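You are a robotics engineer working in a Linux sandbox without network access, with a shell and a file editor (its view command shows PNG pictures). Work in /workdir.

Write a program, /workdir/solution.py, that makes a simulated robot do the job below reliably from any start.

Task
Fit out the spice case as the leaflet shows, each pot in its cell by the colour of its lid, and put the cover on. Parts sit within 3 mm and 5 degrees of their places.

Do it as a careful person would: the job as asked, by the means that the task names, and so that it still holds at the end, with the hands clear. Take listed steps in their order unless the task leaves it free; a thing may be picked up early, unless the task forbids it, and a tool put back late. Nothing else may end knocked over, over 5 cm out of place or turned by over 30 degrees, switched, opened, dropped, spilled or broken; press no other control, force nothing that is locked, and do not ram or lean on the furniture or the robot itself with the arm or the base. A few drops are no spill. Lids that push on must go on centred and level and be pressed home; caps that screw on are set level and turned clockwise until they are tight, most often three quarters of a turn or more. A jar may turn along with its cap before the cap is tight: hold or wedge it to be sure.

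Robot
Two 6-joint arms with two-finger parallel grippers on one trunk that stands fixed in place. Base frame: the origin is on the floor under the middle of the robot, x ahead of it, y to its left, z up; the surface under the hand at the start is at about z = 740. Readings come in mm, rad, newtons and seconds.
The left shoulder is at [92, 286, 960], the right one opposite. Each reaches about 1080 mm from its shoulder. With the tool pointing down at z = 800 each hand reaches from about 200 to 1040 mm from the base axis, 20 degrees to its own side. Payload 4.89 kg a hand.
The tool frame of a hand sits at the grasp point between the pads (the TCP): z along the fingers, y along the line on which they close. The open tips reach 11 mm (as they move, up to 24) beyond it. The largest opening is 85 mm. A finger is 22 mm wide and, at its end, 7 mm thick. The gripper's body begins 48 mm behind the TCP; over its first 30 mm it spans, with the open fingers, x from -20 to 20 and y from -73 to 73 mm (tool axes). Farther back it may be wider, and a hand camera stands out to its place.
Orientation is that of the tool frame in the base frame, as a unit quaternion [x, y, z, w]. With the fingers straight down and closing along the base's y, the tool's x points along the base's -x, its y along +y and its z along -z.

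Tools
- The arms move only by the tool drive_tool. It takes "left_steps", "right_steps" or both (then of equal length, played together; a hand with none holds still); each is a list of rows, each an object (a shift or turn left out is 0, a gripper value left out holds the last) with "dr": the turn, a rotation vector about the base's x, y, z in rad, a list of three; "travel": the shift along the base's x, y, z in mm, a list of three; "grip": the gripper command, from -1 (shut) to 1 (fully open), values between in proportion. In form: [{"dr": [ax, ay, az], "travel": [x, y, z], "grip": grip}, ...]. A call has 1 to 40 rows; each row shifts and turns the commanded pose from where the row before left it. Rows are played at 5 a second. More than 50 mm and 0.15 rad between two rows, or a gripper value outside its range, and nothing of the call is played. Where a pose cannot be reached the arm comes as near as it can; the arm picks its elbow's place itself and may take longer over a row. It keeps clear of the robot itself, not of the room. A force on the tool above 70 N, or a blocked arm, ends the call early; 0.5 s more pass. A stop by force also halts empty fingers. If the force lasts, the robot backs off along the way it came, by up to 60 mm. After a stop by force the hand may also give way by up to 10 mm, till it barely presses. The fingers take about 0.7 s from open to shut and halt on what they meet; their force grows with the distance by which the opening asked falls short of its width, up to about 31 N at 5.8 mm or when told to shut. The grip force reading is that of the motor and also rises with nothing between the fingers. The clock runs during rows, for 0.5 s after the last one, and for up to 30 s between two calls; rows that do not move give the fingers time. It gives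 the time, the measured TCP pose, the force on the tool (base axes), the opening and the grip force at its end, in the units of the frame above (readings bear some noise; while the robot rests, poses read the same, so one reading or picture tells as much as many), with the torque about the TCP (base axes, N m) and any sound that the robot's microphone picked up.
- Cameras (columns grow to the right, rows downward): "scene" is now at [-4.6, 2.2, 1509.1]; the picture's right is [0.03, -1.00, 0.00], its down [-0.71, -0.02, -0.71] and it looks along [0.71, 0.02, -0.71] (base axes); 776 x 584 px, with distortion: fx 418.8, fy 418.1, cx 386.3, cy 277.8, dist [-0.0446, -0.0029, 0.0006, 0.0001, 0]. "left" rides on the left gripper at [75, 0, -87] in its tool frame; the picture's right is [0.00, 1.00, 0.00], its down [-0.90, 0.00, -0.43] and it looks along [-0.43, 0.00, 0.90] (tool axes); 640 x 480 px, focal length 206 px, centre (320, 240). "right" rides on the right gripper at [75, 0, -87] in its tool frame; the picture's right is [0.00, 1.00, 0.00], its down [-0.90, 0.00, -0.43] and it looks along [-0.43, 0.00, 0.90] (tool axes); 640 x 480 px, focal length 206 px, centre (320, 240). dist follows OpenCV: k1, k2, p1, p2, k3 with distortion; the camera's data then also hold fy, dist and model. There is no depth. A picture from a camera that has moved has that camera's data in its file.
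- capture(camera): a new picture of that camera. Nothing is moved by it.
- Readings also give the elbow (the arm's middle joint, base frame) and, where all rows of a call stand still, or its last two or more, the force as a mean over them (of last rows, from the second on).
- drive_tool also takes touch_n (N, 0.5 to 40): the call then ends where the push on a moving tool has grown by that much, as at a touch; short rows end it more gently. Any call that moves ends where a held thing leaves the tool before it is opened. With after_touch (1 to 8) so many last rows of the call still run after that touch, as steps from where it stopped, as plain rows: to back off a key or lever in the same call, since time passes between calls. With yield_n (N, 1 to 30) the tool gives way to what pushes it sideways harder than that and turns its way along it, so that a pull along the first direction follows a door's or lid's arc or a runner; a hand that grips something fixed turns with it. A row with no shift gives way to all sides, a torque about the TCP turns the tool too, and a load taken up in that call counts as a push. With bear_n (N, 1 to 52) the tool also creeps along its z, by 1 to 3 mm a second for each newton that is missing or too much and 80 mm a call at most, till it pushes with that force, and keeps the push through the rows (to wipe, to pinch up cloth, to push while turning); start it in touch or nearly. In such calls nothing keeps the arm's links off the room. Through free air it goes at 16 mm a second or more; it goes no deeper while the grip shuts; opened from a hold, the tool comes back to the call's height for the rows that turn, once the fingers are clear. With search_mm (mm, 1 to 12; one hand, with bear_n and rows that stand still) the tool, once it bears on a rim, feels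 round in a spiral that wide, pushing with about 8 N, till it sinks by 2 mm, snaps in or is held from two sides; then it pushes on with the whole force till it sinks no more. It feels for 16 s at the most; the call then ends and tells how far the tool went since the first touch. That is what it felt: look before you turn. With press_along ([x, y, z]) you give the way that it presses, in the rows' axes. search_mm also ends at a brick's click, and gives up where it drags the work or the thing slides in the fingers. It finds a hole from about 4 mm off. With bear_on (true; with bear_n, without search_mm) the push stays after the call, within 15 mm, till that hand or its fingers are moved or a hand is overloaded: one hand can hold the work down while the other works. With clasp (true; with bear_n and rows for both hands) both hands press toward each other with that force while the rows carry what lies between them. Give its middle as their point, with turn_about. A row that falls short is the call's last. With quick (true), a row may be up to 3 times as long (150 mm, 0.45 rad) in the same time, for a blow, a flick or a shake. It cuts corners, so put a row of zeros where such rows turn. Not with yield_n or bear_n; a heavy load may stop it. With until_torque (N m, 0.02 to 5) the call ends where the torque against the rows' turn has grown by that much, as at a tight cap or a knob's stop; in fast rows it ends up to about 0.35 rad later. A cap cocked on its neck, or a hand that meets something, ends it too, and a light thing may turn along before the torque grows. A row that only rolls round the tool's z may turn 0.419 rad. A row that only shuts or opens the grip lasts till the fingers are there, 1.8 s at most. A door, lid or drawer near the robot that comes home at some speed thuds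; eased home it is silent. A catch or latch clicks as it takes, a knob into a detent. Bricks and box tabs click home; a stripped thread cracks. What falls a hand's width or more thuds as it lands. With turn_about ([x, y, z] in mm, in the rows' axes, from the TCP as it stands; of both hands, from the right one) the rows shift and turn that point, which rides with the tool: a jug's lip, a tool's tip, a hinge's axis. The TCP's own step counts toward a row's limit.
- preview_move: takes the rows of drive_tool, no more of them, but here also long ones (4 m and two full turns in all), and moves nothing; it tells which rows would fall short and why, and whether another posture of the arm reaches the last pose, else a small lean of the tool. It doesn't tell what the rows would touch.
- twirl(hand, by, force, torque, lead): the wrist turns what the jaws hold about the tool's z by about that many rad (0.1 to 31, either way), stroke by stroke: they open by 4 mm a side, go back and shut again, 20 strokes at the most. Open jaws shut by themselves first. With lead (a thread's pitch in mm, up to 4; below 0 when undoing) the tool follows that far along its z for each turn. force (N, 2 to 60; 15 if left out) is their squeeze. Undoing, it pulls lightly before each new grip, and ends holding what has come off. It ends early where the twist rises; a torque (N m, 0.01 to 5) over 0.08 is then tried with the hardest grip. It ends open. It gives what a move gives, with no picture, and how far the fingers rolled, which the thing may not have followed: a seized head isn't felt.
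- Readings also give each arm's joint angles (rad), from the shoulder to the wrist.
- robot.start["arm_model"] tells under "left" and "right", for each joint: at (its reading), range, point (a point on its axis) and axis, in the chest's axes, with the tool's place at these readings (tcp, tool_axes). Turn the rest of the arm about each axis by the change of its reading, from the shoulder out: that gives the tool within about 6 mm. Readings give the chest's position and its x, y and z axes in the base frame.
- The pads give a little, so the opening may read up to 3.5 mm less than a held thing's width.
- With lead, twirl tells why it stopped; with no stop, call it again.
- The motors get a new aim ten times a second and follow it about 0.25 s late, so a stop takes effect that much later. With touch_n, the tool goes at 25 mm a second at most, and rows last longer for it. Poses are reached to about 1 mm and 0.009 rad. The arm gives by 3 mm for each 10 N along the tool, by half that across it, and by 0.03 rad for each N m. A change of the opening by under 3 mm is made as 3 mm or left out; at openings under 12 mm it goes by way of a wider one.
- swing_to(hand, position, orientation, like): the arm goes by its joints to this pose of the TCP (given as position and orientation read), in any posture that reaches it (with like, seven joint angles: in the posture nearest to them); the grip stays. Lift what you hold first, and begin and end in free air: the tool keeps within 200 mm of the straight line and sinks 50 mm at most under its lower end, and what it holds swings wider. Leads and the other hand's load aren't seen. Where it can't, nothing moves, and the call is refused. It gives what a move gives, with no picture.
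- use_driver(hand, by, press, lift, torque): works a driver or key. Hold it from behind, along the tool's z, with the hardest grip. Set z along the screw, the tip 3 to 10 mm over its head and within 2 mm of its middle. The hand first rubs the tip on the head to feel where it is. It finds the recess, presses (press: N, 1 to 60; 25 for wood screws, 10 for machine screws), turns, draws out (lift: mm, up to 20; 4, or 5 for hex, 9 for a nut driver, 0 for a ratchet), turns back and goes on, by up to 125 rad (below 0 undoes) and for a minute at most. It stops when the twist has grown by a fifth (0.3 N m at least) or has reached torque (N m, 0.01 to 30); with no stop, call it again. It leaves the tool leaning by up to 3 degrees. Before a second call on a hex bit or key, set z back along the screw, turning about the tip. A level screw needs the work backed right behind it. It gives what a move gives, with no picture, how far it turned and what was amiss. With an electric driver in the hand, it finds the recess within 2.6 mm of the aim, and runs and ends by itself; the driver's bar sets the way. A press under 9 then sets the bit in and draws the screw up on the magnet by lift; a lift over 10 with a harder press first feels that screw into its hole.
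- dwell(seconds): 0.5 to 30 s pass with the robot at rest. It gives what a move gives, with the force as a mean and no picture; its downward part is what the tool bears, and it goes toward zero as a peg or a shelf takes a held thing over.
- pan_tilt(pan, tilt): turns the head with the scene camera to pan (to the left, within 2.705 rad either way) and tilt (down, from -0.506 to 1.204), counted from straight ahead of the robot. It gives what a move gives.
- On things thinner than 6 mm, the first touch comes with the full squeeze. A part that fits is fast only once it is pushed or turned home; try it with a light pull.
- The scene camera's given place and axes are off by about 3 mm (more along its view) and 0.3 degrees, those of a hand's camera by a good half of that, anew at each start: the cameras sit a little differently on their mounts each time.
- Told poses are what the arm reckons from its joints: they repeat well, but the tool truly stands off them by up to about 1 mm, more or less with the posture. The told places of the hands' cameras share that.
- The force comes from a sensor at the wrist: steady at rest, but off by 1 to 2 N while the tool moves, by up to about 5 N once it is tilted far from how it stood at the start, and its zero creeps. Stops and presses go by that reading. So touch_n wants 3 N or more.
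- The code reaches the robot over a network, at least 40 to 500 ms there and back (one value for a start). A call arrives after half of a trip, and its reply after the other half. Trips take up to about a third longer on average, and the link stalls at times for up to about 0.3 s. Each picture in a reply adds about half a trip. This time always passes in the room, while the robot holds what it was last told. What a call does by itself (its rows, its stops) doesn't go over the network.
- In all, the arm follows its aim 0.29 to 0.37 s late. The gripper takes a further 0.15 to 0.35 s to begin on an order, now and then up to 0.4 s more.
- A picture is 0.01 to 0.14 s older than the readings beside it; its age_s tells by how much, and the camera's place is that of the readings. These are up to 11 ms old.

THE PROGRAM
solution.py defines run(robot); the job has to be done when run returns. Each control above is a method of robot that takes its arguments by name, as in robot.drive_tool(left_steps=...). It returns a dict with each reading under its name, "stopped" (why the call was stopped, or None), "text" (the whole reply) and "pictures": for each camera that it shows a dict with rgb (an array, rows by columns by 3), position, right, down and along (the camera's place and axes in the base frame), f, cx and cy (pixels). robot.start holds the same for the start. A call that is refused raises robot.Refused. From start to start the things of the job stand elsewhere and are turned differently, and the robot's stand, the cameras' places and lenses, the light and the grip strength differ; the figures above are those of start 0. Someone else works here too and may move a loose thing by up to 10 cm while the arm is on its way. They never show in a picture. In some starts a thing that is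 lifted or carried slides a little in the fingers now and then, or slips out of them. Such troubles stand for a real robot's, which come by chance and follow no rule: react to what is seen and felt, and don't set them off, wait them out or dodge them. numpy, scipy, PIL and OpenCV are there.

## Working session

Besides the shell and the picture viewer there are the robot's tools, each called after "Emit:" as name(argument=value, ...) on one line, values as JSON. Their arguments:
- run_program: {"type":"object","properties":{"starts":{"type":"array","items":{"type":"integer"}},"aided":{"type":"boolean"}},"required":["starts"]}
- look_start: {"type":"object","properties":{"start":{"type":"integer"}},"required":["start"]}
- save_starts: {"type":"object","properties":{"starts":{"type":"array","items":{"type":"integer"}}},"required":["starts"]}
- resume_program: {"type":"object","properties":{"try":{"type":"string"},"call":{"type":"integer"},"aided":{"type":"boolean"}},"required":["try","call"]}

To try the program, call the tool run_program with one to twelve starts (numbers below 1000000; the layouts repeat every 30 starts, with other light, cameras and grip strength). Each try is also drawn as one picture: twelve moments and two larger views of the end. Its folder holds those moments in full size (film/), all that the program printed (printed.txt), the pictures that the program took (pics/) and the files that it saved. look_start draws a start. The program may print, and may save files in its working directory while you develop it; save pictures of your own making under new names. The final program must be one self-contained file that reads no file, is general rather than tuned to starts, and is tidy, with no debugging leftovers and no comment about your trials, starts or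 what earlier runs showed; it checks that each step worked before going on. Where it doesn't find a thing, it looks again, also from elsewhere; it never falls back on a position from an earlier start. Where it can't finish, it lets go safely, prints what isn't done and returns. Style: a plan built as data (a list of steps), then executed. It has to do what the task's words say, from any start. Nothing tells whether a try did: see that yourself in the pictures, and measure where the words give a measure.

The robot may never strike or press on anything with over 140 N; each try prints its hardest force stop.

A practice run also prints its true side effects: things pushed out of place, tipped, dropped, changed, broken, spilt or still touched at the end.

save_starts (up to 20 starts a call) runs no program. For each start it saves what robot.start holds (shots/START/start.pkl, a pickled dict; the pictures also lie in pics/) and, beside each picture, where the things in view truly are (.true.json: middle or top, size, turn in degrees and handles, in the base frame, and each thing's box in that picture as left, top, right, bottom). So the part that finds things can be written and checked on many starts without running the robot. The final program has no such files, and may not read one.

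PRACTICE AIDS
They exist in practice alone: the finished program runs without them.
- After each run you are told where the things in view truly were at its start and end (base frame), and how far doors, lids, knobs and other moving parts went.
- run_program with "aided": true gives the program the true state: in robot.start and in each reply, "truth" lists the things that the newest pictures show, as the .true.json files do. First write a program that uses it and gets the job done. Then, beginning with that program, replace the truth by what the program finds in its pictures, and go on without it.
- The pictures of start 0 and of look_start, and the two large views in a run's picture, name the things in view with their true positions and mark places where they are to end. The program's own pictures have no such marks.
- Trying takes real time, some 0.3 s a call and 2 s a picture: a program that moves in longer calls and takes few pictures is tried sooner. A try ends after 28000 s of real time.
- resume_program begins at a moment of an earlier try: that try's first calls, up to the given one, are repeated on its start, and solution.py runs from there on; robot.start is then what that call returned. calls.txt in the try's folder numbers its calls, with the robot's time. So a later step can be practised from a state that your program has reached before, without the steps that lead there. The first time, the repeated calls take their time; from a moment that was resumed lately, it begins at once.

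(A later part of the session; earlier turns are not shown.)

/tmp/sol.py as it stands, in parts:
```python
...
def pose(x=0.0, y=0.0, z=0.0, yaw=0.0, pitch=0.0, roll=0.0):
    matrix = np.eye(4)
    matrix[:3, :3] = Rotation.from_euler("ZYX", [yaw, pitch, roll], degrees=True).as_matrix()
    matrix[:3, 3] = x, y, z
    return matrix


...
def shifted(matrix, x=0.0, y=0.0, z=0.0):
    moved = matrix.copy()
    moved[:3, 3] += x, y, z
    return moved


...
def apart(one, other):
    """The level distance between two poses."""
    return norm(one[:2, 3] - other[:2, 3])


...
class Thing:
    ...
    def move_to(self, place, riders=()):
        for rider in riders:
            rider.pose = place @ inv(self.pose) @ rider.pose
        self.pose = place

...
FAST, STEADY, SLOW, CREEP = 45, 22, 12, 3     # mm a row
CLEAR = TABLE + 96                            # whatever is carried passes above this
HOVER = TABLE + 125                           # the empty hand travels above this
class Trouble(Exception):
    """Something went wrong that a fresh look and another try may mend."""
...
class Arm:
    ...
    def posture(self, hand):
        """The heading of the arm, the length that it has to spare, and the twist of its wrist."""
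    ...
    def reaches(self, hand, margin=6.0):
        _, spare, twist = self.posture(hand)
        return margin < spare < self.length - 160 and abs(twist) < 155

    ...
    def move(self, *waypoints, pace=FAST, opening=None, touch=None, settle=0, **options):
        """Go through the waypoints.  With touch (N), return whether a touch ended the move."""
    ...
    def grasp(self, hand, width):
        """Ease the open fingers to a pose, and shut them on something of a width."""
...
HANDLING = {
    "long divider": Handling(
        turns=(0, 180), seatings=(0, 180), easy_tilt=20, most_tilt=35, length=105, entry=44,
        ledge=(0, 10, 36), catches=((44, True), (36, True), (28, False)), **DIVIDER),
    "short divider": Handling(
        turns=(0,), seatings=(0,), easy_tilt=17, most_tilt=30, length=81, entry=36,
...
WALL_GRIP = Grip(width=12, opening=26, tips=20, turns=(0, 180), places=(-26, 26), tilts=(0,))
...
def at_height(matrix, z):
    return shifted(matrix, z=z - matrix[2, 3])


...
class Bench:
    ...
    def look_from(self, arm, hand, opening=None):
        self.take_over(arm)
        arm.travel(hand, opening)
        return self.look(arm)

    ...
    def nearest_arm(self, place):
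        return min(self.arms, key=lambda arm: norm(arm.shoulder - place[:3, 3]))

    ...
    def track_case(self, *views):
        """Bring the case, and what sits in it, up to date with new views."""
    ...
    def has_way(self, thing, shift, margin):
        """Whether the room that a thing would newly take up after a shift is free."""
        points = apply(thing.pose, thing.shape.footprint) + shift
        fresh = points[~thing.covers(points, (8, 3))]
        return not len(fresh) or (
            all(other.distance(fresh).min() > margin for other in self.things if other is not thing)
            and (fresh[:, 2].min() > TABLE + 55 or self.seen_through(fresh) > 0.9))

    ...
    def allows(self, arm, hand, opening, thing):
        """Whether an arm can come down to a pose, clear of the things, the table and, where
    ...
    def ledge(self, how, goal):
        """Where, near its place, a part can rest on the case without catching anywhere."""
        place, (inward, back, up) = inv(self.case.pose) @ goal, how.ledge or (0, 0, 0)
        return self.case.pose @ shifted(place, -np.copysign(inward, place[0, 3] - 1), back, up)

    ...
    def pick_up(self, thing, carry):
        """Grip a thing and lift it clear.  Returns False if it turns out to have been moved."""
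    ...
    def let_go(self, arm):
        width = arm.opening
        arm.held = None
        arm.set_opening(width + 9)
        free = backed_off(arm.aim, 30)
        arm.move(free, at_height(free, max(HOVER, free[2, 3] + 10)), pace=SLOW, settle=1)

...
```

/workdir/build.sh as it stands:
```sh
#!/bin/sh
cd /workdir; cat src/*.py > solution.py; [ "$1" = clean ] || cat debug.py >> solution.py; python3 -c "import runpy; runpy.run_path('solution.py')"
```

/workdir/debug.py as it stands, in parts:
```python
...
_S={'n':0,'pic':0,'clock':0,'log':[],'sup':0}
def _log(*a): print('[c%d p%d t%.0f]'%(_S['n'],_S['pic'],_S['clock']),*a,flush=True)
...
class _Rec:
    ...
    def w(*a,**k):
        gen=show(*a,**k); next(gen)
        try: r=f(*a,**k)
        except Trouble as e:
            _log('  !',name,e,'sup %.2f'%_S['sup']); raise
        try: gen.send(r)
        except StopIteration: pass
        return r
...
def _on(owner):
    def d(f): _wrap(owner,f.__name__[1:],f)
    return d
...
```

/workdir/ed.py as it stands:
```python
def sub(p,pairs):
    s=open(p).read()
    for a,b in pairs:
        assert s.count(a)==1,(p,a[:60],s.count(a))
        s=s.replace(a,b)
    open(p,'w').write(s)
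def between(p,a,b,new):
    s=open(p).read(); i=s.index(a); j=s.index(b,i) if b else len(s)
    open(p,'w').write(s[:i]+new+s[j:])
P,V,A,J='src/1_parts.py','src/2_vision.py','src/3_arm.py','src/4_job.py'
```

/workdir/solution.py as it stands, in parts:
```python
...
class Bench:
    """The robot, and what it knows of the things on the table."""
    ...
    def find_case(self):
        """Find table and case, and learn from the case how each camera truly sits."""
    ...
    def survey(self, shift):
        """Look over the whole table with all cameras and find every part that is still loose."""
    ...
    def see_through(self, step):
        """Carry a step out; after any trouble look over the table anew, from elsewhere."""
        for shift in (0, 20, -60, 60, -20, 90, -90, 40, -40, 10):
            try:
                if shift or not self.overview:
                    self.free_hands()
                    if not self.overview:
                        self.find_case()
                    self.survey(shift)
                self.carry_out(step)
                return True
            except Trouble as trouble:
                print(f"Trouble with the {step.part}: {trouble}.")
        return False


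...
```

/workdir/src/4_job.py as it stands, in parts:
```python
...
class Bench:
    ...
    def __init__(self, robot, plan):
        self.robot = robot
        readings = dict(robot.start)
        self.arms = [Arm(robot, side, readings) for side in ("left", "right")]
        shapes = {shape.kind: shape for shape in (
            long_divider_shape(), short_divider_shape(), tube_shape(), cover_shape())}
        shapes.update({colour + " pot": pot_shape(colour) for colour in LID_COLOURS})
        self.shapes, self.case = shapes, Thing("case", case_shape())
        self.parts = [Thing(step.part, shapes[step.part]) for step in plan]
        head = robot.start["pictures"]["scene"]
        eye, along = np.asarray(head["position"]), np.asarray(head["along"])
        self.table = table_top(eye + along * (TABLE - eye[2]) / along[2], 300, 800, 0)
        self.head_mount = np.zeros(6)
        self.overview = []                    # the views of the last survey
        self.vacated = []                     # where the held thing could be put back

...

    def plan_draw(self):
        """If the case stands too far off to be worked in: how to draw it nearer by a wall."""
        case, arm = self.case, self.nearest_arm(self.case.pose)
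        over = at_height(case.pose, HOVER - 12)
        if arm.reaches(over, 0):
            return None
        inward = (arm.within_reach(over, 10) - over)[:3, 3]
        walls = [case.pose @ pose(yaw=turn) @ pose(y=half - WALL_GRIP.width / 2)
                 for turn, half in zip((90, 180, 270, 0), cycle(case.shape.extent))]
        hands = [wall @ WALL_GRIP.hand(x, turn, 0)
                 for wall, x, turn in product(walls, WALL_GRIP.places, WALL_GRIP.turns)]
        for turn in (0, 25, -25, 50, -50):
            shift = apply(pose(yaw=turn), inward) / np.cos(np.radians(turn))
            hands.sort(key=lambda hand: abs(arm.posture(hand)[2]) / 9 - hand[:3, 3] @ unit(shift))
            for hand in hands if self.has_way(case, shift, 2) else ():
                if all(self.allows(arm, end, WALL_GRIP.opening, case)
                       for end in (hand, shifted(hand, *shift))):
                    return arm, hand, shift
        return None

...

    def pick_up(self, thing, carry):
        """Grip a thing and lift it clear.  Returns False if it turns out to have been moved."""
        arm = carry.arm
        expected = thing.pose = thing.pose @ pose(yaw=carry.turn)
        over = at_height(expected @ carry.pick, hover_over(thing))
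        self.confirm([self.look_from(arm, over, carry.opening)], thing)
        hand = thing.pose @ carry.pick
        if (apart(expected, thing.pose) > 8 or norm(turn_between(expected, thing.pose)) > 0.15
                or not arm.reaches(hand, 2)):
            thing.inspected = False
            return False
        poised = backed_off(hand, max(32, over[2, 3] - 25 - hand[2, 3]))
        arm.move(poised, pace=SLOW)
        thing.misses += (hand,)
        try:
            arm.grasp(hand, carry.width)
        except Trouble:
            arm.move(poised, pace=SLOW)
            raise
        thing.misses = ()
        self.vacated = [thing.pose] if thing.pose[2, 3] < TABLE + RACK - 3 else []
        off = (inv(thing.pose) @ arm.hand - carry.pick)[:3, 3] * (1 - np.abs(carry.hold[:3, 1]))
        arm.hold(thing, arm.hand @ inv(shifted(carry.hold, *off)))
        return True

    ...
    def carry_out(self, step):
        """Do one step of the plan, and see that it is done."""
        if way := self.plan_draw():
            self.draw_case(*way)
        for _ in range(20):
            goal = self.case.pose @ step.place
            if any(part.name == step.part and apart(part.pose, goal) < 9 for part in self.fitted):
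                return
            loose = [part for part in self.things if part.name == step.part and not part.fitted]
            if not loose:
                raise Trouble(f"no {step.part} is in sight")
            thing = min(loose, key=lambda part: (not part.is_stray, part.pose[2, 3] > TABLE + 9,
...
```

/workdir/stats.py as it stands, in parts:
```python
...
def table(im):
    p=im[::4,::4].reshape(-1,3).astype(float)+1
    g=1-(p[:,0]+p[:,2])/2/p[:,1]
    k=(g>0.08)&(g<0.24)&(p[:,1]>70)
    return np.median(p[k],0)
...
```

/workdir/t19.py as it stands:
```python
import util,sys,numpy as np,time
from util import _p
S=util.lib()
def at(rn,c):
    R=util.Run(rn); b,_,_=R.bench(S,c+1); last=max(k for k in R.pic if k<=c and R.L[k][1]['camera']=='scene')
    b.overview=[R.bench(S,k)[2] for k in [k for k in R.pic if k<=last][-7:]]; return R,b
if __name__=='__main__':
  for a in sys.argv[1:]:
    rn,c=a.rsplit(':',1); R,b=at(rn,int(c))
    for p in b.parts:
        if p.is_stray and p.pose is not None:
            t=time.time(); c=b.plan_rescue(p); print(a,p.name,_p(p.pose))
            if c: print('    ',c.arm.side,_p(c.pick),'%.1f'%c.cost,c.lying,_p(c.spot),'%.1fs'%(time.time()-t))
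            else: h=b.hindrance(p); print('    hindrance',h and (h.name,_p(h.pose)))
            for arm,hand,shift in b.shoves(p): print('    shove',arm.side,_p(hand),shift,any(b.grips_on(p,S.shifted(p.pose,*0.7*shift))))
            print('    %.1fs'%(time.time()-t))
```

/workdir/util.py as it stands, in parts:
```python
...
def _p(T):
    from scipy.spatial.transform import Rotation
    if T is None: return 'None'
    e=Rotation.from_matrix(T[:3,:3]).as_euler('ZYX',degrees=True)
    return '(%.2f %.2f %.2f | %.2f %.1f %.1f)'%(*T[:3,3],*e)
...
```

```bash
cd /workdir && cat > /tmp/e.py <<'EOF'
from ed import *
s=open(J).read()
a=s.index("    def plan_draw(self):"); b=s.index("    def pick_up(self")
s=s[:a]+'''    def in_reach(self, shift):
        """Whether the places still to be filled are in easy reach once the case is shifted."""
        def reached(step):
            how, goal = HANDLING[self.shapes[step.part].kind], self.case.pose @ step.place
            stops = [at_height(shifted(at, *shift), CLEAR) for at in (goal, self.ledge(how, goal))]
            return any(all(arm.reaches(at @ how.hand(0, turn + flip, tilt)) for at in stops)
                       for tilt, arm, turn, flip in product(
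                           (0, 10, -10, 20, -20), self.arms, how.seatings, (0, 180)))

        return all(map(reached, self.plan[len(self.fitted):]))

    def plan_draw(self):
        """The shortest way to draw the case into reach by one of its walls."""
        case, arm = self.case, self.nearest_arm(self.case.pose)
        walls = [case.pose @ pose(yaw=turn) @ pose(y=half - WALL_GRIP.width / 2)
                 for turn, half in zip((90, 180, 270, 0), cycle(case.shape.extent))]
        hands = [wall @ WALL_GRIP.hand(x, turn, 0)
                 for wall, x, turn in product(walls, WALL_GRIP.places, WALL_GRIP.turns)]
        for length, turn in product((20, 32, 44, 60, 80, 100), (0, 25, -25, 50, -50)):
            inward = -pose(yaw=arm.posture(case.pose)[0] + turn)[:3, 0]
            shift = length * inward
            if self.in_reach(shift - 8 * inward) and self.has_way(case, shift, 2):
                hands.sort(key=lambda hand: abs(arm.posture(hand)[2]) / 9 - hand[:3, 3] @ inward)
                for hand in hands:
                    if all(self.allows(arm, end, WALL_GRIP.opening, case)
                           for end in (hand, shifted(hand, *shift))):
                        return arm, hand, shift
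        return None

    # ------------------------------------------------------------ handling things

    def draw_case(self, arm, hand, shift):
        before = self.case.pose
        view = self.look_from(arm, at_height(hand, HOVER + 30), WALL_GRIP.opening)
        if not self.track_case(view) or apart(before, self.case.pose) > 4:
            raise Trouble("the case is not where it was")
        arm.move(shifted(hand, z=35), pace=SLOW)
        arm.grasp(hand, WALL_GRIP.width)
        try:
            arm.move(shifted(hand, *shift), pace=CREEP, touch=25, settle=2)
        finally:
            self.case.move_to(shifted(before, *(arm.hand - hand)[:2, 3]), self.fitted)
            self.let_go(arm)

'''+s[b:]
open(J,'w').write(s)
sub(J,[("        if way := self.plan_draw():\n","        if not self.in_reach((0, 0)) and (way := self.plan_draw()):\n"),
("        self.robot = robot\n        readings = dict","        self.robot, self.plan = robot, plan\n        readings = dict")])
EOF
PYTHONPATH=. python3 /tmp/e.py; grep -nE '.{101,}' src/*.py
cat > t46.py <<'EOF'
import sys,time,numpy as np,util
from t19 import at,S,_p
for rn in '34:46','25:36','26:35','23:14':
    R,b=at(rn,36); c0=b.case.pose; print(rn,_p(c0),b.in_reach((0,0)))
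    for sh in (10,0),(30,0),(65,0),(60,-30),(65,60):
        b.case.pose=S.shifted(c0,*sh); b.seen_through=lambda p:1; t=time.time(); ok=b.in_reach((0,0)); w=not ok and b.plan_draw()
        print('  ',sh,ok,w and (w[0].side,_p(w[1]),w[2]),'%.1fs'%(time.time()-t))
EOF
python3 t46.py
```

```text
34:46 (829.19 23.85 739.77 | 83.84 -0.0 0.0) True
   (10, 0) False ('left', '(740.08 60.69 783.78 | -96.16 0.0 -0.0)', array([-19.01,   6.22,   0.  ])) 0.0s
   (30, 0) False ('left', '(760.08 60.69 783.78 | -96.16 0.0 -0.0)', array([-41.91,  13.39,   0.  ])) 0.1s
   (65, 0) False ('left', '(795.08 60.69 783.78 | -96.16 0.0 -0.0)', array([-76.49,  23.45,   0.  ])) 0.1s
   (60, -30) False ('right', '(784.50 -21.01 783.77 | 83.84 -0.0 0.0)', array([-57.  , -18.74,  -0.  ])) 0.1s
   (65, 60) False ('left', '(789.50 68.99 783.77 | -96.16 0.0 -0.0)', array([-97.94, -20.17,  -0.  ])) 0.2s
25:36 (822.03 -10.51 739.51 | -88.61 0.0 -0.0) True
   (10, 0) True False 0.0s
   (30, 0) False ('right', '(750.19 -38.99 783.51 | 91.39 -0.0 0.0)', array([-18.94,  -6.41,  -0.  ])) 0.0s
   (65, 0) False ('right', '(785.19 -38.99 783.51 | 91.39 -0.0 0.0)', array([-41.85, -13.59,  -0.  ])) 0.1s
   (60, -30) False ('right', '(780.19 -68.99 783.51 | 91.39 -0.0 0.0)', array([-30.72,  -8.97,  -0.  ])) 0.0s
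   (65, 60) False ('left', '(785.19 21.01 783.51 | -88.61 0.0 -0.0)', array([-49.52, -33.89,  -0.  ])) 0.3s
26:35 (846.71 -112.56 739.27 | 21.44 0.0 -0.0) True
   (10, 0) True False 0.0s
   (30, 0) False ('right', '(766.68 -127.85 783.28 | -68.56 -0.0 -0.0)', array([-31.32,  -6.55,  -0.  ])) 0.0s
   (65, 0) False ('right', '(801.68 -127.85 783.28 | -68.56 -0.0 -0.0)', array([-58.31,  14.15,   0.  ])) 0.1s
   (60, -30) False ('right', '(815.69 -206.25 783.28 | -68.56 -0.0 -0.0)', array([-36.26, -24.93,  -0.  ])) 0.1s
   (65, 60) False ('right', '(801.68 -67.85 783.28 | -68.56 -0.0 -0.0)', array([-57.94, -15.58,  -0.  ])) 0.2s
23:14 (804.74 -74.15 739.70 | -88.89 -0.0 0.0) True
   (10, 0) True False 0.0s
   (30, 0) True False 0.0s
   (65, 0) True False 0.0s
   (60, -30) True False 0.0s
   (65, 60) False ('right', '(767.76 -42.12 783.70 | 91.11 0.0 -0.0)', array([-30.41,  -9.95,  -0.  ])) 0.0s
```

```bash
cd /workdir && cat > /tmp/e.py <<'EOF'
from ed import *
sub(J,[("        if not self.in_reach((0, 0)) and (way := self.plan_draw()):\n            self.draw_case(*way)\n",""),
("    def in_reach(self, shift):\n        \"\"\"Whether the places still to be filled are in easy reach once the case is shifted.\"\"\"","    def in_reach(self, shift=()):\n        \"\"\"Whether the places still to be filled are in easy reach, now or after a shift.\"\"\""),
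('''                if shift or not self.overview:
''','''                if shift or not self.overview or not self.in_reach():
'''),
('''                    self.survey(shift)
''','''                    self.survey(shift)
                if not self.in_reach() and (way := self.plan_draw()):
                    self.draw_case(*way)
''')])
EOF
PYTHONPATH=. python3 /tmp/e.py; cat >> debug.py <<'EOF'
@_on(Bench)
def _draw_case(s,arm,hand,shift):
    _log('TEXT draw',arm.side,_p(hand),shift); yield; _log('TEXT drawn',_p(s.case.pose))
EOF
tail -25 debug.py | head -22; python3 mk.py; cat >> solution.py <<'EOF'
_see9=Bench.see_through
def _see_through9(s,step):
    i=[x is step for x in s.plan].index(True)
    if i==0:
        for sh in 0,20:
            with suppress(Trouble):
                s.find_case(sh); s.survey(0); break
        x,y=s.case.pose[:2,3]; _S['kind']='38' if x>880 else '8' if y<-150 else '36' if y<5 else '16'
    k=_S['kind']
    if (k,i) in (('8',0),('36',0),('16',4)):
        arm=s.nearest_arm(s.case.pose); c=s.case
        walls=[c.pose@pose(yaw=t)@pose(y=h-6)@WALL_GRIP.hand(x,u,0) for t,h in zip((90,180,270,0),cycle(c.shape.extent)) for x in (-26,26) for u in (0,180)]
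        hand=min((h for h in walls if s.allows(arm,h,26,c)),key=lambda h:h[0,3]+abs(arm.posture(h)[2])/9)
        s.draw_case(arm,hand,np.array([62.,0,0]))
    if (k,i) in (('8',0),('36',2)): return False
    return _see9(s,step)
Bench.see_through=_see_through9
EOF
```

```text
    _log('  set down',_p(spot)); yield
@_on(Bench)
def _check_seat(s,v,t,place):
    n=_S['n']; r=yield; _log('  seat',t.name,r,_p(inv(s.case.pose@place)@_S['fitted']),'sup %.2f'%_S['sup'],'looks',(_S['n']-n+1)//2)
@_on(Bench)
def _measure_swing(s,arm):
    r=yield; _S['sw']=_S.get('sw','')+'<%+.1f>'%r
@_on(Bench)
def _square_up(s,arm,l):
    b=arm.grip; yield; _log('  squared',_p(inv(b)@arm.grip))
@_on(Bench)
def _strays(s,v,part,centre,*a):
    r=yield; _log('STRAYS' if len(v)==3 else 'strays',part.name,centre[:2,3].round(),' '.join('%.2f %s'%(m,_p(t.pose@t.shape.standing)) for m,t in r[:1]),[round(float(m),2) for m,_ in r[1:5]])
@_on(Bench)
def _hand_over(s,g):
    _log('TEXT hand over'); yield
_run=run
def run(robot):
    t=_tm.time()
    try: _run(_Rec(robot))
    finally:
        _pk.dump(_S['log'],open('calls.pkl','wb')); _log('END real %.0f cpu %.0f'%(_tm.time()-t,_tm.process_time())); print(' '*3000)
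```

Emit:
run_program(starts=[38,8,36,16], aided=true)

```text
start 38: the program ran to its end; ended at 124 s after 46 calls; force stops 0; side effects: none; picture: runs/035_start38/film.png
truly, at the start (base frame, mm): spice case middle [823.0, -191.0, 766.0], turned 87.0 degrees; long divider middle [905.0, 121.0, 776.0], turned -69.0 degrees; long divider middle [935.0, 132.0, 776.0], turned -69.0 degrees; long divider middle [965.0, 144.0, 776.0], turned -69.0 degrees; short divider middle [641.0, -396.0, 776.0], turned -108.0 degrees; short divider middle [671.0, -406.0, 776.0], turned -108.0 degrees; short divider middle [702.0, -416.0, 776.0], turned -108.0 degrees; paprika pot middle [800.0, 169.0, 773.0], turned -139.0 degrees; saffron pot middle [824.0, 366.0, 773.0], turned -167.0 degrees; turmeric pot middle [616.0, 129.0, 773.0], turned -107.0 degrees; cardamom pot middle [625.0, 295.0, 773.0], turned 94.0 degrees; fennel pot middle [629.0, 196.0, 773.0], turned -92.0 degrees; juniper pot middle [788.0, 16.0, 773.0], turned 156.0 degrees; sumac pot middle [804.0, 298.0, 773.0], turned 168.0 degrees; mace pot middle [749.0, 410.0, 773.0], turned -86.0 degrees; clove pot middle [693.0, 91.0, 773.0], turned -176.0 degrees
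truly, at the end (base frame, mm): spice case middle [885.0, -191.0, 766.0], turned 87.0 degrees; long divider middle [905.0, 121.0, 776.0], turned -69.0 degrees; long divider middle [935.0, 132.0, 776.0], turned -69.0 degrees; long divider middle [965.0, 144.0, 776.0], turned -69.0 degrees; short divider middle [641.0, -396.0, 776.0], turned -108.0 degrees; short divider middle [671.0, -406.0, 776.0], turned -108.0 degrees; short divider middle [702.0, -416.0, 776.0], turned -108.0 degrees; paprika pot middle [800.0, 169.0, 773.0], turned -139.0 degrees; saffron pot middle [824.0, 366.0, 773.0], turned -167.0 degrees; turmeric pot middle [616.0, 129.0, 773.0], turned -107.0 degrees; cardamom pot middle [625.0, 295.0, 773.0], turned 94.0 degrees; fennel pot middle [629.0, 196.0, 773.0], turned -92.0 degrees; juniper pot middle [788.0, 16.0, 773.0], turned 156.0 degrees; sumac pot middle [804.0, 298.0, 773.0], turned 168.0 degrees; mace pot middle [749.0, 410.0, 773.0], turned -86.0 degrees; clove pot middle [693.0, 91.0, 773.0], turned -176.0 degrees

start 8: the program ran to its end; ended at 129 s after 46 calls; force stops 0; side effects: none; picture: runs/035_start8/film.png
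truly, at the start (base frame, mm): spice case middle [823.0, -191.0, 766.0], turned 87.0 degrees; long divider middle [905.0, 121.0, 776.0], turned -69.0 degrees; long divider middle [935.0, 132.0, 776.0], turned -69.0 degrees; long divider middle [965.0, 144.0, 776.0], turned -69.0 degrees; short divider middle [641.0, -396.0, 776.0], turned -108.0 degrees; short divider middle [671.0, -406.0, 776.0], turned -108.0 degrees; short divider middle [702.0, -416.0, 776.0], turned -108.0 degrees; paprika pot middle [800.0, 169.0, 773.0], turned -139.0 degrees; saffron pot middle [824.0, 366.0, 773.0], turned -167.0 degrees; turmeric pot middle [616.0, 129.0, 773.0], turned -107.0 degrees; cardamom pot middle [625.0, 295.0, 773.0], turned 94.0 degrees; fennel pot middle [629.0, 196.0, 773.0], turned -92.0 degrees; juniper pot middle [788.0, 16.0, 773.0], turned 156.0 degrees; sumac pot middle [804.0, 298.0, 773.0], turned 168.0 degrees; mace pot middle [749.0, 410.0, 773.0], turned -86.0 degrees; clove pot middle [693.0, 91.0, 773.0], turned -176.0 degrees
truly, at the end (base frame, mm): spice case middle [884.0, -190.0, 766.0], turned 87.0 degrees; long divider middle [905.0, 121.0, 776.0], turned -69.0 degrees; long divider middle [935.0, 132.0, 776.0], turned -69.0 degrees; long divider middle [965.0, 144.0, 776.0], turned -69.0 degrees; short divider middle [641.0, -396.0, 776.0], turned -108.0 degrees; short divider middle [671.0, -406.0, 776.0], turned -108.0 degrees; short divider middle [702.0, -416.0, 776.0], turned -108.0 degrees; paprika pot middle [800.0, 169.0, 773.0], turned -139.0 degrees; saffron pot middle [824.0, 366.0, 773.0], turned -167.0 degrees; turmeric pot middle [616.0, 129.0, 773.0], turned -107.0 degrees; cardamom pot middle [625.0, 295.0, 773.0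], turned 94.0 degrees; fennel pot middle [629.0, 196.0, 773.0], turned -92.0 degrees; juniper pot middle [788.0, 16.0, 773.0], turned 156.0 degrees; sumac pot middle [804.0, 298.0, 773.0], turned 168.0 degrees; mace pot middle [749.0, 410.0, 773.0], turned -86.0 degrees; clove pot middle [693.0, 91.0, 773.0], turned -176.0 degrees

start 36: the program ran to its end; ended at 365 s after 146 calls; force stops 0; side effects: none; picture: runs/035_start36/film.png
truly, at the start (base frame, mm): spice case middle [823.0, -11.0, 766.0], turned -89.0 degrees; long divider middle [866.0, 258.0, 776.0], turned -91.0 degrees; long divider middle [898.0, 257.0, 776.0], turned -91.0 degrees; long divider middle [930.0, 256.0, 776.0], turned -91.0 degrees; short divider middle [672.0, -332.0, 776.0], turned -94.0 degrees; short divider middle [704.0, -334.0, 776.0], turned -94.0 degrees; short divider middle [736.0, -337.0, 776.0], turned -94.0 degrees; paprika pot middle [796.0, 278.0, 773.0], turned -135.0 degrees; saffron pot middle [792.0, 522.0, 773.0], turned 131.0 degrees; turmeric pot middle [636.0, 284.0, 773.0], turned -10.0 degrees; cardamom pot middle [615.0, 495.0, 773.0], turned -104.0 degrees; fennel pot middle [640.0, 355.0, 773.0], turned -146.0 degrees; juniper pot middle [714.0, 185.0, 773.0], turned -77.0 degrees; sumac pot middle [712.0, 361.0, 773.0], turned 13.0 degrees; mace pot middle [694.0, 473.0, 773.0], turned 148.0 degrees; clove pot middle [642.0, 151.0, 773.0], turned -170.0 degrees
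truly, at the end (base frame, mm): spice case middle [842.0, -25.0, 766.0], turned -89.0 degrees; long divider middle [890.0, -24.0, 766.0], turned 91.0 degrees; long divider middle [837.0, -25.0, 766.0], turned -89.0 degrees; long divider middle [930.0, 256.0, 776.0], turned -91.0 degrees; short divider middle [672.0, -332.0, 776.0], turned -94.0 degrees; short divider middle [704.0, -334.0, 776.0], turned -94.0 degrees; short divider middle [736.0, -337.0, 776.0], turned -94.0 degrees; paprika pot middle [796.0, 278.0, 773.0], turned -135.0 degrees; saffron pot middle [792.0, 522.0, 773.0], turned 131.0 degrees; turmeric pot middle [636.0, 284.0, 773.0], turned -10.0 degrees; cardamom pot middle [615.0, 495.0, 773.0], turned -104.0 degrees; fennel pot middle [640.0, 355.0, 773.0], turned -146.0 degrees; juniper pot middle [714.0, 185.0, 773.0], turned -77.0 degrees; sumac pot middle [712.0, 361.0, 773.0], turned 13.0 degrees; mace pot middle [694.0, 473.0, 773.0], turned 148.0 degrees; clove pot middle [642.0, 151.0, 773.0], turned -170.0 degrees

start 16: the program ran to its end; ended at 1039 s after 504 calls; force stops 0; side effects: none; picture: runs/035_start16/film.png
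truly, at the start (base frame, mm): spice case middle [830.0, 24.0, 766.0], turned 84.0 degrees; long divider middle [867.0, 296.0, 776.0], turned -96.0 degrees; long divider middle [898.0, 293.0, 776.0], turned -96.0 degrees; long divider middle [930.0, 290.0, 776.0], turned -96.0 degrees; short divider middle [636.0, -226.0, 776.0], turned -68.0 degrees; short divider middle [666.0, -214.0, 776.0], turned -68.0 degrees; short divider middle [696.0, -203.0, 776.0], turned -68.0 degrees; paprika pot middle [776.0, 320.0, 773.0], turned -86.0 degrees; saffron pot middle [815.0, 475.0, 773.0], turned 8.0 degrees; turmeric pot middle [639.0, 300.0, 773.0], turned -102.0 degrees; cardamom pot middle [764.0, 539.0, 773.0], turned -94.0 degrees; fennel pot middle [629.0, 414.0, 773.0], turned -97.0 degrees; juniper pot middle [720.0, 212.0, 773.0], turned -99.0 degrees; sumac pot middle [699.0, 448.0, 773.0], turned 157.0 degrees; mace pot middle [665.0, 572.0, 773.0], turned -162.0 degrees; clove pot middle [637.0, 211.0, 773.0], turned -119.0 degrees
truly, at the end (base frame, mm): spice case middle [815.0, 47.0, 766.0], turned 84.0 degrees; long divider middle [768.0, 52.0, 766.0], turned 84.0 degrees; long divider middle [821.0, 47.0, 766.0], turned 84.0 degrees; long divider middle [874.0, 41.0, 766.0], turned -96.0 degrees; short divider middle [791.0, -4.0, 766.0], turned 174.0 degrees; short divider middle [796.0, 50.0, 766.0], turned 174.0 degrees; short divider middle [803.0, 102.0, 766.0], turned 174.0 degrees; paprika pot middle [734.0, -24.0, 781.0], turned -137.0 degrees; saffron pot middle [739.0, 28.0, 781.0], turned -59.0 degrees; turmeric pot middle [746.0, 81.0, 781.0], turned -153.0 degrees; cardamom pot middle [751.0, 133.0, 781.0], turned -161.0 degrees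; fennel pot middle [786.0, -30.0, 781.0], turned -164.0 degrees; juniper pot middle [791.0, 22.0, 781.0], turned -120.0 degrees; sumac pot middle [798.0, 75.0, 781.0], turned 91.0 degrees; mace pot middle [803.0, 128.0, 781.0], turned 116.0 degrees; clove pot middle [839.0, -35.0, 781.0], turned -125.0 degrees
```

```bash
cd /workdir && python3 sum.py 35:16 35:36 | grep -v '^   \.\.$' | cut -c1-260; cat > moved.py <<'EOF'

# practice harness: makes the program believe that things stand elsewhere
import random as _rd
_M={'rng':None,'arm':False}
def _offset(s):
    r=_M['rng']; a=np.radians(r.uniform(80,280)); d=r.uniform(25,100); return np.array([d*np.cos(a),d*np.sin(a)]),r.uniform(-6,6)
_see8=Bench.see_through
def _see_through8(s,step):
    if not s.overview:
        for sh in 0,20:
            with suppress(Trouble):
                s.find_case(sh); s.survey(0); break
        _M['rng']=_rd.Random(int(s.table.pose[0,3]))
    r=_M['rng']; p=0.15 if 'pot' in step.part else 0.5 if 'divider' in step.part else 1
    _M['arm']=r.random()<p
    if r.random()<p:
        d,a=_offset(s); _log('TEXT part belief',step.part,d)
        for t in s.parts:
            if t.name==step.part and not t.fitted and t.pose is not None: t.pose=shifted(t.pose,*d)
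    return _see8(s,step)
Bench.see_through=_see_through8
_put8=Bench.put_in
def _put_in8(s,arm,place):
    if _M['arm']:
        _M['arm']=False; d,a=_offset(s); _log('TEXT case belief',d,'%.0f'%a); s.case.move_to(shifted(s.case.pose,*d)@pose(yaw=a),s.fitted)
    return _put8(s,arm,place)
Bench.put_in=_put_in8
EOF
python3 mk.py; cat moved.py >> solution.py
```

```text
== 035_start16
c65 long divider  L c77 held[0.2 0.2 -2.8|-0.1 -0.4] gap0.0 seat[-0.1 0.1 0.3|-0.0 -0.0 s1.00]
c125 short divider  R
  c138 TRUTH short divider [806. -26. 849.] 174.0 tilt 0  
   .. gap-0.0 seat[0.1 0.2 -0.1|-0.1 -0.0 s1.00]
  c153 TEXT draw left (725.31 8.66 784.44 | -96.29 -0.0 -0.0) [62.  0.  0.]  
  c162 TEXT drawn (891.23 22.82 740.43 | 83.71 0.0 0.0)  
  c178 TEXT draw left (792.29 59.95 784.07 | -96.29 0.0 -0.0) [-76.44  23.61   0.  ]  
  c186 TEXT drawn (815.13 46.12 740.07 | 83.71 -0.0 0.0)  
c186 short divider  R
  c199 TRUTH short divider [797.  49. 847.] 174.0 tilt 1  
   .. c199 held[-0.1 0.2 -6.7|-0.1 0.2] gap0.0 seat[0.3 -0.3 -0.2|-0.0 0.0 s1.00]
c390 black pot  L
  c398 TEXT ['heard: thud', 'stopped in row 9 (left hand): the held thing left the tool; the commanded pose is now the measured one']  
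  c Trouble with the black pot: the black pot slipped out of the fingers.  
c484 cover  R c493 held[-3.4 -0.7 0.4|-0.2 0.0] gap0.3 seat[0.3 0.1 -0.2|0.1 -0.0 s0.79]
  c The case is fitted out and covered.  
  c504 END real 1152 cpu 77 seated 20 [c504 p136 t1038] EN
== 035_start36
  c37 TEXT draw right (719.52 12.32 783.73 | 91.41 -0.0 0.0) [62.  0.  0.]  
  c45 TEXT drawn (884.21 -11.27 739.73 | -88.59 0.0 -0.0)  
  c61 TEXT draw right (782.16 -39.88 783.86 | 91.22 -0.0 0.0) [-41.85 -13.58  -0.  ]  
  c69 TEXT drawn (842.42 -24.92 739.86 | -88.78 0.0 -0.0)  
c116 long divider  L gap-0.2 seat[-0.1 0.1 0.1|-0.0 0.0 s1.00]
  c Not done: long divider, short divider, short divider, short divider, red pot, orange pot, yellow pot, green pot, teal pot, blue pot, purple pot, pink pot, brown pot, black pot, grey pot, white pot, tube, cover  
  c146 END real 420 cpu 52 seated 2 [c146 p46 t365] END 
```

Emit:
run_program(starts=[42,43,44,45,47,48], aided=true)

```text
start 42: the program ran to its end; ended at 1197 s after 660 calls; force stops 0; side effects: none; picture: runs/036_start42/film.png
truly, at the start (base frame, mm): spice case middle [669.0, -181.0, 766.0], turned 0.0 degrees; long divider middle [679.0, 170.0, 776.0], turned -91.0 degrees; long divider middle [711.0, 170.0, 776.0], turned -91.0 degrees; long divider middle [743.0, 170.0, 776.0], turned -91.0 degrees; short divider middle [414.0, -484.0, 776.0], turned -89.0 degrees; short divider middle [446.0, -483.0, 776.0], turned -89.0 degrees; short divider middle [478.0, -483.0, 776.0], turned -89.0 degrees; paprika pot middle [605.0, 107.0, 773.0], turned -69.0 degrees; saffron pot middle [616.0, 335.0, 773.0], turned -73.0 degrees; turmeric pot middle [435.0, 92.0, 773.0], turned 37.0 degrees;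 cardamom pot middle [416.0, 252.0, 773.0], turned -48.0 degrees; fennel pot middle [423.0, 174.0, 773.0], turned -105.0 degrees; juniper pot middle [507.0, 38.0, 773.0], turned -85.0 degrees; sumac pot middle [506.0, 219.0, 773.0], turned -37.0 degrees; mace pot middle [527.0, 316.0, 773.0], turned -167.0 degrees; clove pot middle [437.0, 2.0, 773.0], turned -8.0 degrees
truly, at the end (base frame, mm): spice case middle [669.0, -181.0, 766.0], turned 0.0 degrees; long divider middle [669.0, -133.0, 766.0], turned -180.0 degrees; long divider middle [670.0, -240.0, 766.0], turned -180.0 degrees; long divider middle [669.0, -186.0, 766.0], turned 0.0 degrees; short divider middle [616.0, -163.0, 766.0], turned 90.0 degrees; short divider middle [669.0, -162.0, 766.0], turned 91.0 degrees; short divider middle [722.0, -162.0, 766.0], turned 91.0 degrees; paprika pot middle [590.0, -108.0, 781.0], turned -99.0 degrees; saffron pot middle [643.0, -108.0, 781.0], turned -118.0 degrees; turmeric pot middle [694.0, -108.0, 781.0], turned 22.0 degrees; cardamom pot middle [748.0, -107.0, 781.0], turned -92.0 degrees; fennel pot middle [590.0, -161.0, 781.0], turned -135.0 degrees; juniper pot middle [643.0, -160.0, 781.0], turned -100.0 degrees; sumac pot middle [695.0, -160.0, 781.0], turned -67.0 degrees; mace pot middle [748.0, -159.0, 781.0], turned -166.0 degrees; clove pot middle [590.0, -213.0, 781.0], turned -22.0 degrees

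start 43: the program ran to its end; ended at 1273 s after 650 calls; force stops 0; side effects: none; picture: runs/036_start43/film.png
truly, at the start (base frame, mm): spice case middle [651.0, -161.0, 766.0], turned -94.0 degrees; long divider middle [741.0, 142.0, 776.0], turned -82.0 degrees; long divider middle [773.0, 147.0, 776.0], turned -82.0 degrees; long divider middle [805.0, 151.0, 776.0], turned -82.0 degrees; short divider middle [472.0, -492.0, 776.0], turned -86.0 degrees; short divider middle [504.0, -489.0, 776.0], turned -86.0 degrees; short divider middle [536.0, -487.0, 776.0], turned -86.0 degrees; paprika pot middle [660.0, 116.0, 773.0], turned -96.0 degrees; saffron pot middle [759.0, 314.0, 773.0], turned -168.0 degrees; turmeric pot middle [494.0, 95.0, 773.0], turned -73.0 degrees; cardamom pot middle [472.0, 322.0, 773.0], turned -130.0 degrees; fennel pot middle [474.0, 191.0, 773.0], turned -95.0 degrees; juniper pot middle [559.0, 21.0, 773.0], turned -96.0 degrees; sumac pot middle [560.0, 187.0, 773.0], turned -73.0 degrees; mace pot middle [621.0, 279.0, 773.0], turned 170.0 degrees; clove pot middle [485.0, 17.0, 773.0], turned 106.0 degrees
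truly, at the end (base frame, mm): spice case middle [651.0, -161.0, 766.0], turned -94.0 degrees; long divider middle [699.0, -165.0, 766.0], turned -94.0 degrees; long divider middle [646.0, -161.0, 766.0], turned -94.0 degrees; long divider middle [593.0, -157.0, 766.0], turned -94.0 degrees; short divider middle [675.0, -110.0, 766.0], turned -4.0 degrees; short divider middle [670.0, -163.0, 766.0], turned -4.0 degrees; short divider middle [666.0, -216.0, 766.0], turned -4.0 degrees; paprika pot middle [732.0, -88.0, 781.0], turned -100.0 degrees; saffron pot middle [728.0, -141.0, 781.0], turned 141.0 degrees; turmeric pot middle [723.0, -193.0, 781.0], turned -78.0 degrees; cardamom pot middle [720.0, -247.0, 781.0], turned -134.0 degrees; fennel pot middle [679.0, -85.0, 781.0], turned -130.0 degrees; juniper pot middle [674.0, -137.0, 781.0], turned -83.0 degrees; sumac pot middle [671.0, -190.0, 781.0], turned -107.0 degrees; mace pot middle [666.0, -243.0, 781.0], turned 121.0 degrees; clove pot middle [626.0, -81.0, 781.0], turned 86.0 degrees

start 44: the program ran to its end; ended at 2095 s after 875 calls; force stops 0; side effects: none; picture: runs/036_start44/film.png
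truly, at the start (base frame, mm): spice case middle [805.0, -73.0, 766.0], turned -89.0 degrees; long divider middle [909.0, 271.0, 776.0], turned -85.0 degrees; long divider middle [941.0, 274.0, 776.0], turned -85.0 degrees; long divider middle [973.0, 277.0, 776.0], turned -85.0 degrees; short divider middle [712.0, -328.0, 776.0], turned -108.0 degrees; short divider middle [743.0, -338.0, 776.0], turned -108.0 degrees; short divider middle [773.0, -348.0, 776.0], turned -108.0 degrees; paprika pot middle [835.0, 212.0, 773.0], turned -57.0 degrees; saffron pot middle [749.0, 393.0, 773.0], turned 21.0 degrees; turmeric pot middle [627.0, 218.0, 773.0], turned -86.0 degrees; cardamom pot middle [577.0, 307.0, 773.0], turned -124.0 degrees; fennel pot middle [665.0, 331.0, 773.0], turned -80.0 degrees; juniper pot middle [704.0, 137.0, 773.0], turned 175.0 degrees; sumac pot middle [730.0, 292.0, 773.0], turned -86.0 degrees; mace pot middle [683.0, 497.0, 773.0], turned 27.0 degrees; clove pot middle [621.0, 113.0, 773.0], turned -154.0 degrees
truly, at the end (base frame, mm): spice case middle [805.0, -73.0, 766.0], turned -89.0 degrees; long divider middle [852.0, -72.0, 766.0], turned 91.0 degrees; long divider middle [799.0, -73.0, 766.0], turned -89.0 degrees; long divider middle [746.0, -74.0, 766.0], turned -89.0 degrees; short divider middle [823.0, -20.0, 766.0], turned 1.0 degrees; short divider middle [824.0, -73.0, 766.0], turned 1.0 degrees; short divider middle [825.0, -126.0, 766.0], turned 1.0 degrees; paprika pot middle [878.0, 7.0, 781.0], turned -101.0 degrees; saffron pot middle [878.0, -45.0, 781.0], turned -38.0 degrees; turmeric pot middle [879.0, -98.0, 781.0], turned -88.0 degrees; cardamom pot middle [881.0, -151.0, 781.0], turned -124.0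 degrees; fennel pot middle [824.0, 6.0, 781.0], turned -124.0 degrees; juniper pot middle [826.0, -46.0, 781.0], turned -169.0 degrees; sumac pot middle [826.0, -100.0, 781.0], turned -130.0 degrees; mace pot middle [828.0, -153.0, 781.0], turned 7.0 degrees; clove pot middle [771.0, 5.0, 781.0], turned 177.0 degrees

start 45: the program ran to its end; ended at 1556 s after 785 calls; force stops 0; side effects: none; picture: runs/036_start45/film.png
truly, at the start (base frame, mm): spice case middle [716.0, -38.0, 766.0], turned -84.0 degrees; long divider middle [736.0, 298.0, 776.0], turned -104.0 degrees; long divider middle [767.0, 290.0, 776.0], turned -104.0 degrees; long divider middle [798.0, 283.0, 776.0], turned -104.0 degrees; short divider middle [498.0, -304.0, 776.0], turned -97.0 degrees; short divider middle [530.0, -308.0, 776.0], turned -97.0 degrees; short divider middle [561.0, -313.0, 776.0], turned -97.0 degrees; paprika pot middle [660.0, 295.0, 773.0], turned -86.0 degrees; saffron pot middle [879.0, 434.0, 773.0], turned -136.0 degrees; turmeric pot middle [485.0, 215.0, 773.0], turned -154.0 degrees; cardamom pot middle [469.0, 396.0, 773.0], turned -93.0 degrees; fennel pot middle [476.0, 330.0, 773.0], turned -89.0 degrees; juniper pot middle [574.0, 203.0, 773.0], turned 175.0 degrees; sumac pot middle [562.0, 363.0, 773.0], turned 152.0 degrees; mace pot middle [685.0, 456.0, 773.0], turned 48.0 degrees; clove pot middle [500.0, 120.0, 773.0], turned -36.0 degrees
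truly, at the end (base frame, mm): spice case middle [716.0, -38.0, 766.0], turned -84.0 degrees; long divider middle [764.0, -33.0, 766.0], turned 96.0 degrees; long divider middle [711.0, -39.0, 766.0], turned 96.0 degrees; long divider middle [658.0, -45.0, 766.0], turned 96.0 degrees; short divider middle [730.0, 17.0, 766.0], turned 6.0 degrees; short divider middle [736.0, -36.0, 766.0], turned 6.0 degrees; short divider middle [740.0, -89.0, 766.0], turned 6.0 degrees; paprika pot middle [782.0, 49.0, 781.0], turned -170.0 degrees; saffron pot middle [788.0, -4.0, 781.0], turned 170.0 degrees; turmeric pot middle [793.0, -57.0, 781.0], turned -174.0 degrees; cardamom pot middle [798.0, -109.0, 781.0], turned -176.0 degrees; fennel pot middle [729.0, 42.0, 781.0], turned -128.0 degrees; juniper pot middle [735.0, -10.0, 781.0], turned 151.0 degrees; sumac pot middle [740.0, -63.0, 781.0], turned 98.0 degrees; mace pot middle [745.0, -115.0, 781.0], turned -6.0 degrees; clove pot middle [677.0, 37.0, 781.0], turned -60.0 degrees

start 47: the program ran to its end; ended at 1880 s after 796 calls; force stops 0; side effects: none; picture: runs/036_start47/film.png
truly, at the start (base frame, mm): spice case middle [811.0, -165.0, 766.0], turned -94.0 degrees; long divider middle [850.0, 108.0, 776.0], turned -110.0 degrees; long divider middle [880.0, 97.0, 776.0], turned -110.0 degrees; long divider middle [910.0, 87.0, 776.0], turned -110.0 degrees; short divider middle [595.0, -384.0, 776.0], turned -127.0 degrees; short divider middle [620.0, -403.0, 776.0], turned -127.0 degrees; short divider middle [646.0, -422.0, 776.0], turned -127.0 degrees; paprika pot middle [734.0, 165.0, 773.0], turned -108.0 degrees; saffron pot middle [812.0, 280.0, 773.0],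 turned 43.0 degrees; turmeric pot middle [559.0, 136.0, 773.0], turned -81.0 degrees; cardamom pot middle [721.0, 454.0, 773.0], turned -167.0 degrees; fennel pot middle [566.0, 287.0, 773.0], turned -143.0 degrees; juniper pot middle [705.0, 6.0, 773.0], turned -103.0 degrees; sumac pot middle [655.0, 271.0, 773.0], turned 169.0 degrees; mace pot middle [669.0, 373.0, 773.0], turned -168.0 degrees; clove pot middle [635.0, 43.0, 773.0], turned 57.0 degrees
truly, at the end (base frame, mm): spice case middle [811.0, -165.0, 766.0], turned -94.0 degrees; long divider middle [859.0, -169.0, 766.0], turned -94.0 degrees; long divider middle [753.0, -161.0, 766.0], turned 86.0 degrees; long divider middle [806.0, -164.0, 766.0], turned 86.0 degrees; short divider middle [834.0, -114.0, 766.0], turned -4.0 degrees; short divider middle [830.0, -166.0, 766.0], turned -4.0 degrees; short divider middle [827.0, -219.0, 766.0], turned -4.0 degrees; paprika pot middle [892.0, -91.0, 781.0], turned -95.0 degrees; saffron pot middle [888.0, -144.0, 781.0], turned 39.0 degrees; turmeric pot middle [884.0, -197.0, 781.0], turned -85.0 degrees; cardamom pot middle [881.0, -249.0, 781.0], turned 178.0 degrees; fennel pot middle [839.0, -87.0, 781.0], turned -148.0 degrees; juniper pot middle [835.0, -139.0, 781.0], turned -93.0 degrees; sumac pot middle [830.0, -192.0, 781.0], turned 165.0 degrees; mace pot middle [828.0, -246.0, 781.0], turned 173.0 degrees; clove pot middle [785.0, -84.0, 781.0], turned 24.0 degrees

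start 48: the program ran to its end; ended at 1381 s after 663 calls; force stops 0; side effects: none; picture: runs/036_start48/film.png
truly, at the start (base frame, mm): spice case middle [712.0, -72.0, 766.0], turned -105.0 degrees; long divider middle [808.0, 245.0, 776.0], turned -84.0 degrees; long divider middle [840.0, 248.0, 776.0], turned -84.0 degrees; long divider middle [871.0, 252.0, 776.0], turned -84.0 degrees; short divider middle [580.0, -375.0, 776.0], turned -104.0 degrees; short divider middle [611.0, -383.0, 776.0], turned -104.0 degrees; short divider middle [642.0, -391.0, 776.0], turned -104.0 degrees; paprika pot middle [742.0, 227.0, 773.0], turned 93.0 degrees; saffron pot middle [745.0, 452.0, 773.0], turned -25.0 degrees; turmeric pot middle [518.0, 197.0, 773.0], turned 1.0 degrees; cardamom pot middle [508.0, 360.0, 773.0], turned -26.0 degrees; fennel pot middle [525.0, 286.0, 773.0], turned 33.0 degrees; juniper pot middle [592.0, 111.0, 773.0], turned -90.0 degrees; sumac pot middle [633.0, 336.0, 773.0], turned -95.0 degrees; mace pot middle [576.0, 459.0, 773.0], turned -131.0 degrees; clove pot middle [507.0, 121.0, 773.0], turned 60.0 degrees
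truly, at the end (base frame, mm): spice case middle [712.0, -72.0, 766.0], turned -105.0 degrees; long divider middle [758.0, -85.0, 766.0], turned -105.0 degrees; long divider middle [707.0, -71.0, 766.0], turned -105.0 degrees; long divider middle [656.0, -57.0, 766.0], turned -105.0 degrees; short divider middle [745.0, -26.0, 766.0], turned -15.0 degrees; short divider middle [730.0, -77.0, 766.0], turned -15.0 degrees; short divider middle [716.0, -128.0, 766.0], turned -15.0 degrees; paprika pot middle [805.0, -16.0, 781.0], turned 33.0 degrees; saffron pot middle [790.0, -66.0, 781.0], turned -101.0 degrees; turmeric pot middle [777.0, -116.0, 781.0], turned -15.0 degrees; cardamom pot middle [763.0, -167.0, 781.0], turned -41.0 degrees; fennel pot middle [754.0, -1.0, 781.0], turned -15.0 degrees; juniper pot middle [740.0, -51.0, 781.0], turned -91.0 degrees; sumac pot middle [726.0, -103.0, 781.0], turned -156.0 degrees; mace pot middle [712.0, -154.0, 781.0], turned 153.0 degrees; clove pot middle [703.0, 13.0, 781.0], turned 44.0 degrees
```

```bash
cd /workdir; for s in 42 43 44 45 47 48; do echo == $s; grep -E '^Trouble|Not done|fitted out|felt to|  ! (confirm|pick_up|inspect)|TRUTH.*tilt [1-9][0-9]|heard|END' runs/036_start$s/printed.txt | grep -v '  ! ' | cut -c1-120 | sed 's/Trouble with the //' | uniq -c; done
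```

```text
== 42
      1 cover: the cover is not where it was.
      9 cover: the case is not where it was.
      1 Not done: cover
      1 [c660 p199 t1197] END real 1351 cpu 90
== 43
      2 long divider: the long divider is not where it was.
      1 short divider: the short divider is not where it was.
      1 cover: the case is not where it was.
      1 The case is fitted out and covered.
      1 [c650 p189 t1272] END real 1456 cpu 155
== 44
      1 long divider: the long divider did not meet the case.
      1 [c70 p25 t174]       TRUTH long divider [759. 101. 864.] 30.0 tilt 11
      1 long divider: the fingers met something on their way.
      1 long divider: the long divider is not where it was.
      1 short divider: the short divider is not where it was.
      1 pink pot: the pink pot slipped out of the fingers.
      1 [c576 p172 t1230]       TRUTH mace pot [780.  83. 761.] -124.0 tilt 90
      1 [c616 p186 t1336]       TRUTH mace pot [639. 202. 761.] 0.0 tilt 90
      1 [c676 p199 t1455] TEXT ['heard: thud', 'stopped in row 9 (left hand): the held thing left the tool; the commanded pose i
      1 black pot: the black pot slipped out of the fingers.
      9 black pot: no black pot is in sight.
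      1 Not done: black pot, grey pot, white pot, tube, cover
      1 [c875 p289 t2095] END real 2377 cpu 476
== 45
      1 long divider: the long divider is not where it was.
      1 yellow pot: the yellow pot slipped out of the fingers.
      1 brown pot: the case is not where it was.
     10 cover: the case is not where it was.
      1 Not done: cover
      1 [c785 p249 t1556] END real 1740 cpu 152
== 47
      1 long divider: the long divider is not where it was.
      2 short divider: the ends of a short divider cannot be told apart.
     10 tube: the case is not where it was.
      1 Not done: tube, cover
      1 [c796 p245 t1879] END real 1983 cpu 169
== 48
      1 long divider: the long divider is not where it was.
      1 teal pot: the teal pot slipped out of the fingers.
      1 [c348 p103 t705]       TRUTH fennel pot [509. 329. 761.] 39.0 tilt 90
      1 black pot: the black pot slipped out of the fingers.
      1 tube: the tube is not where it was.
      1 cover: the case is not where it was.
      1 The case is fitted out and covered.
      1 [c663 p194 t1380] END real 1569 cpu 162
```

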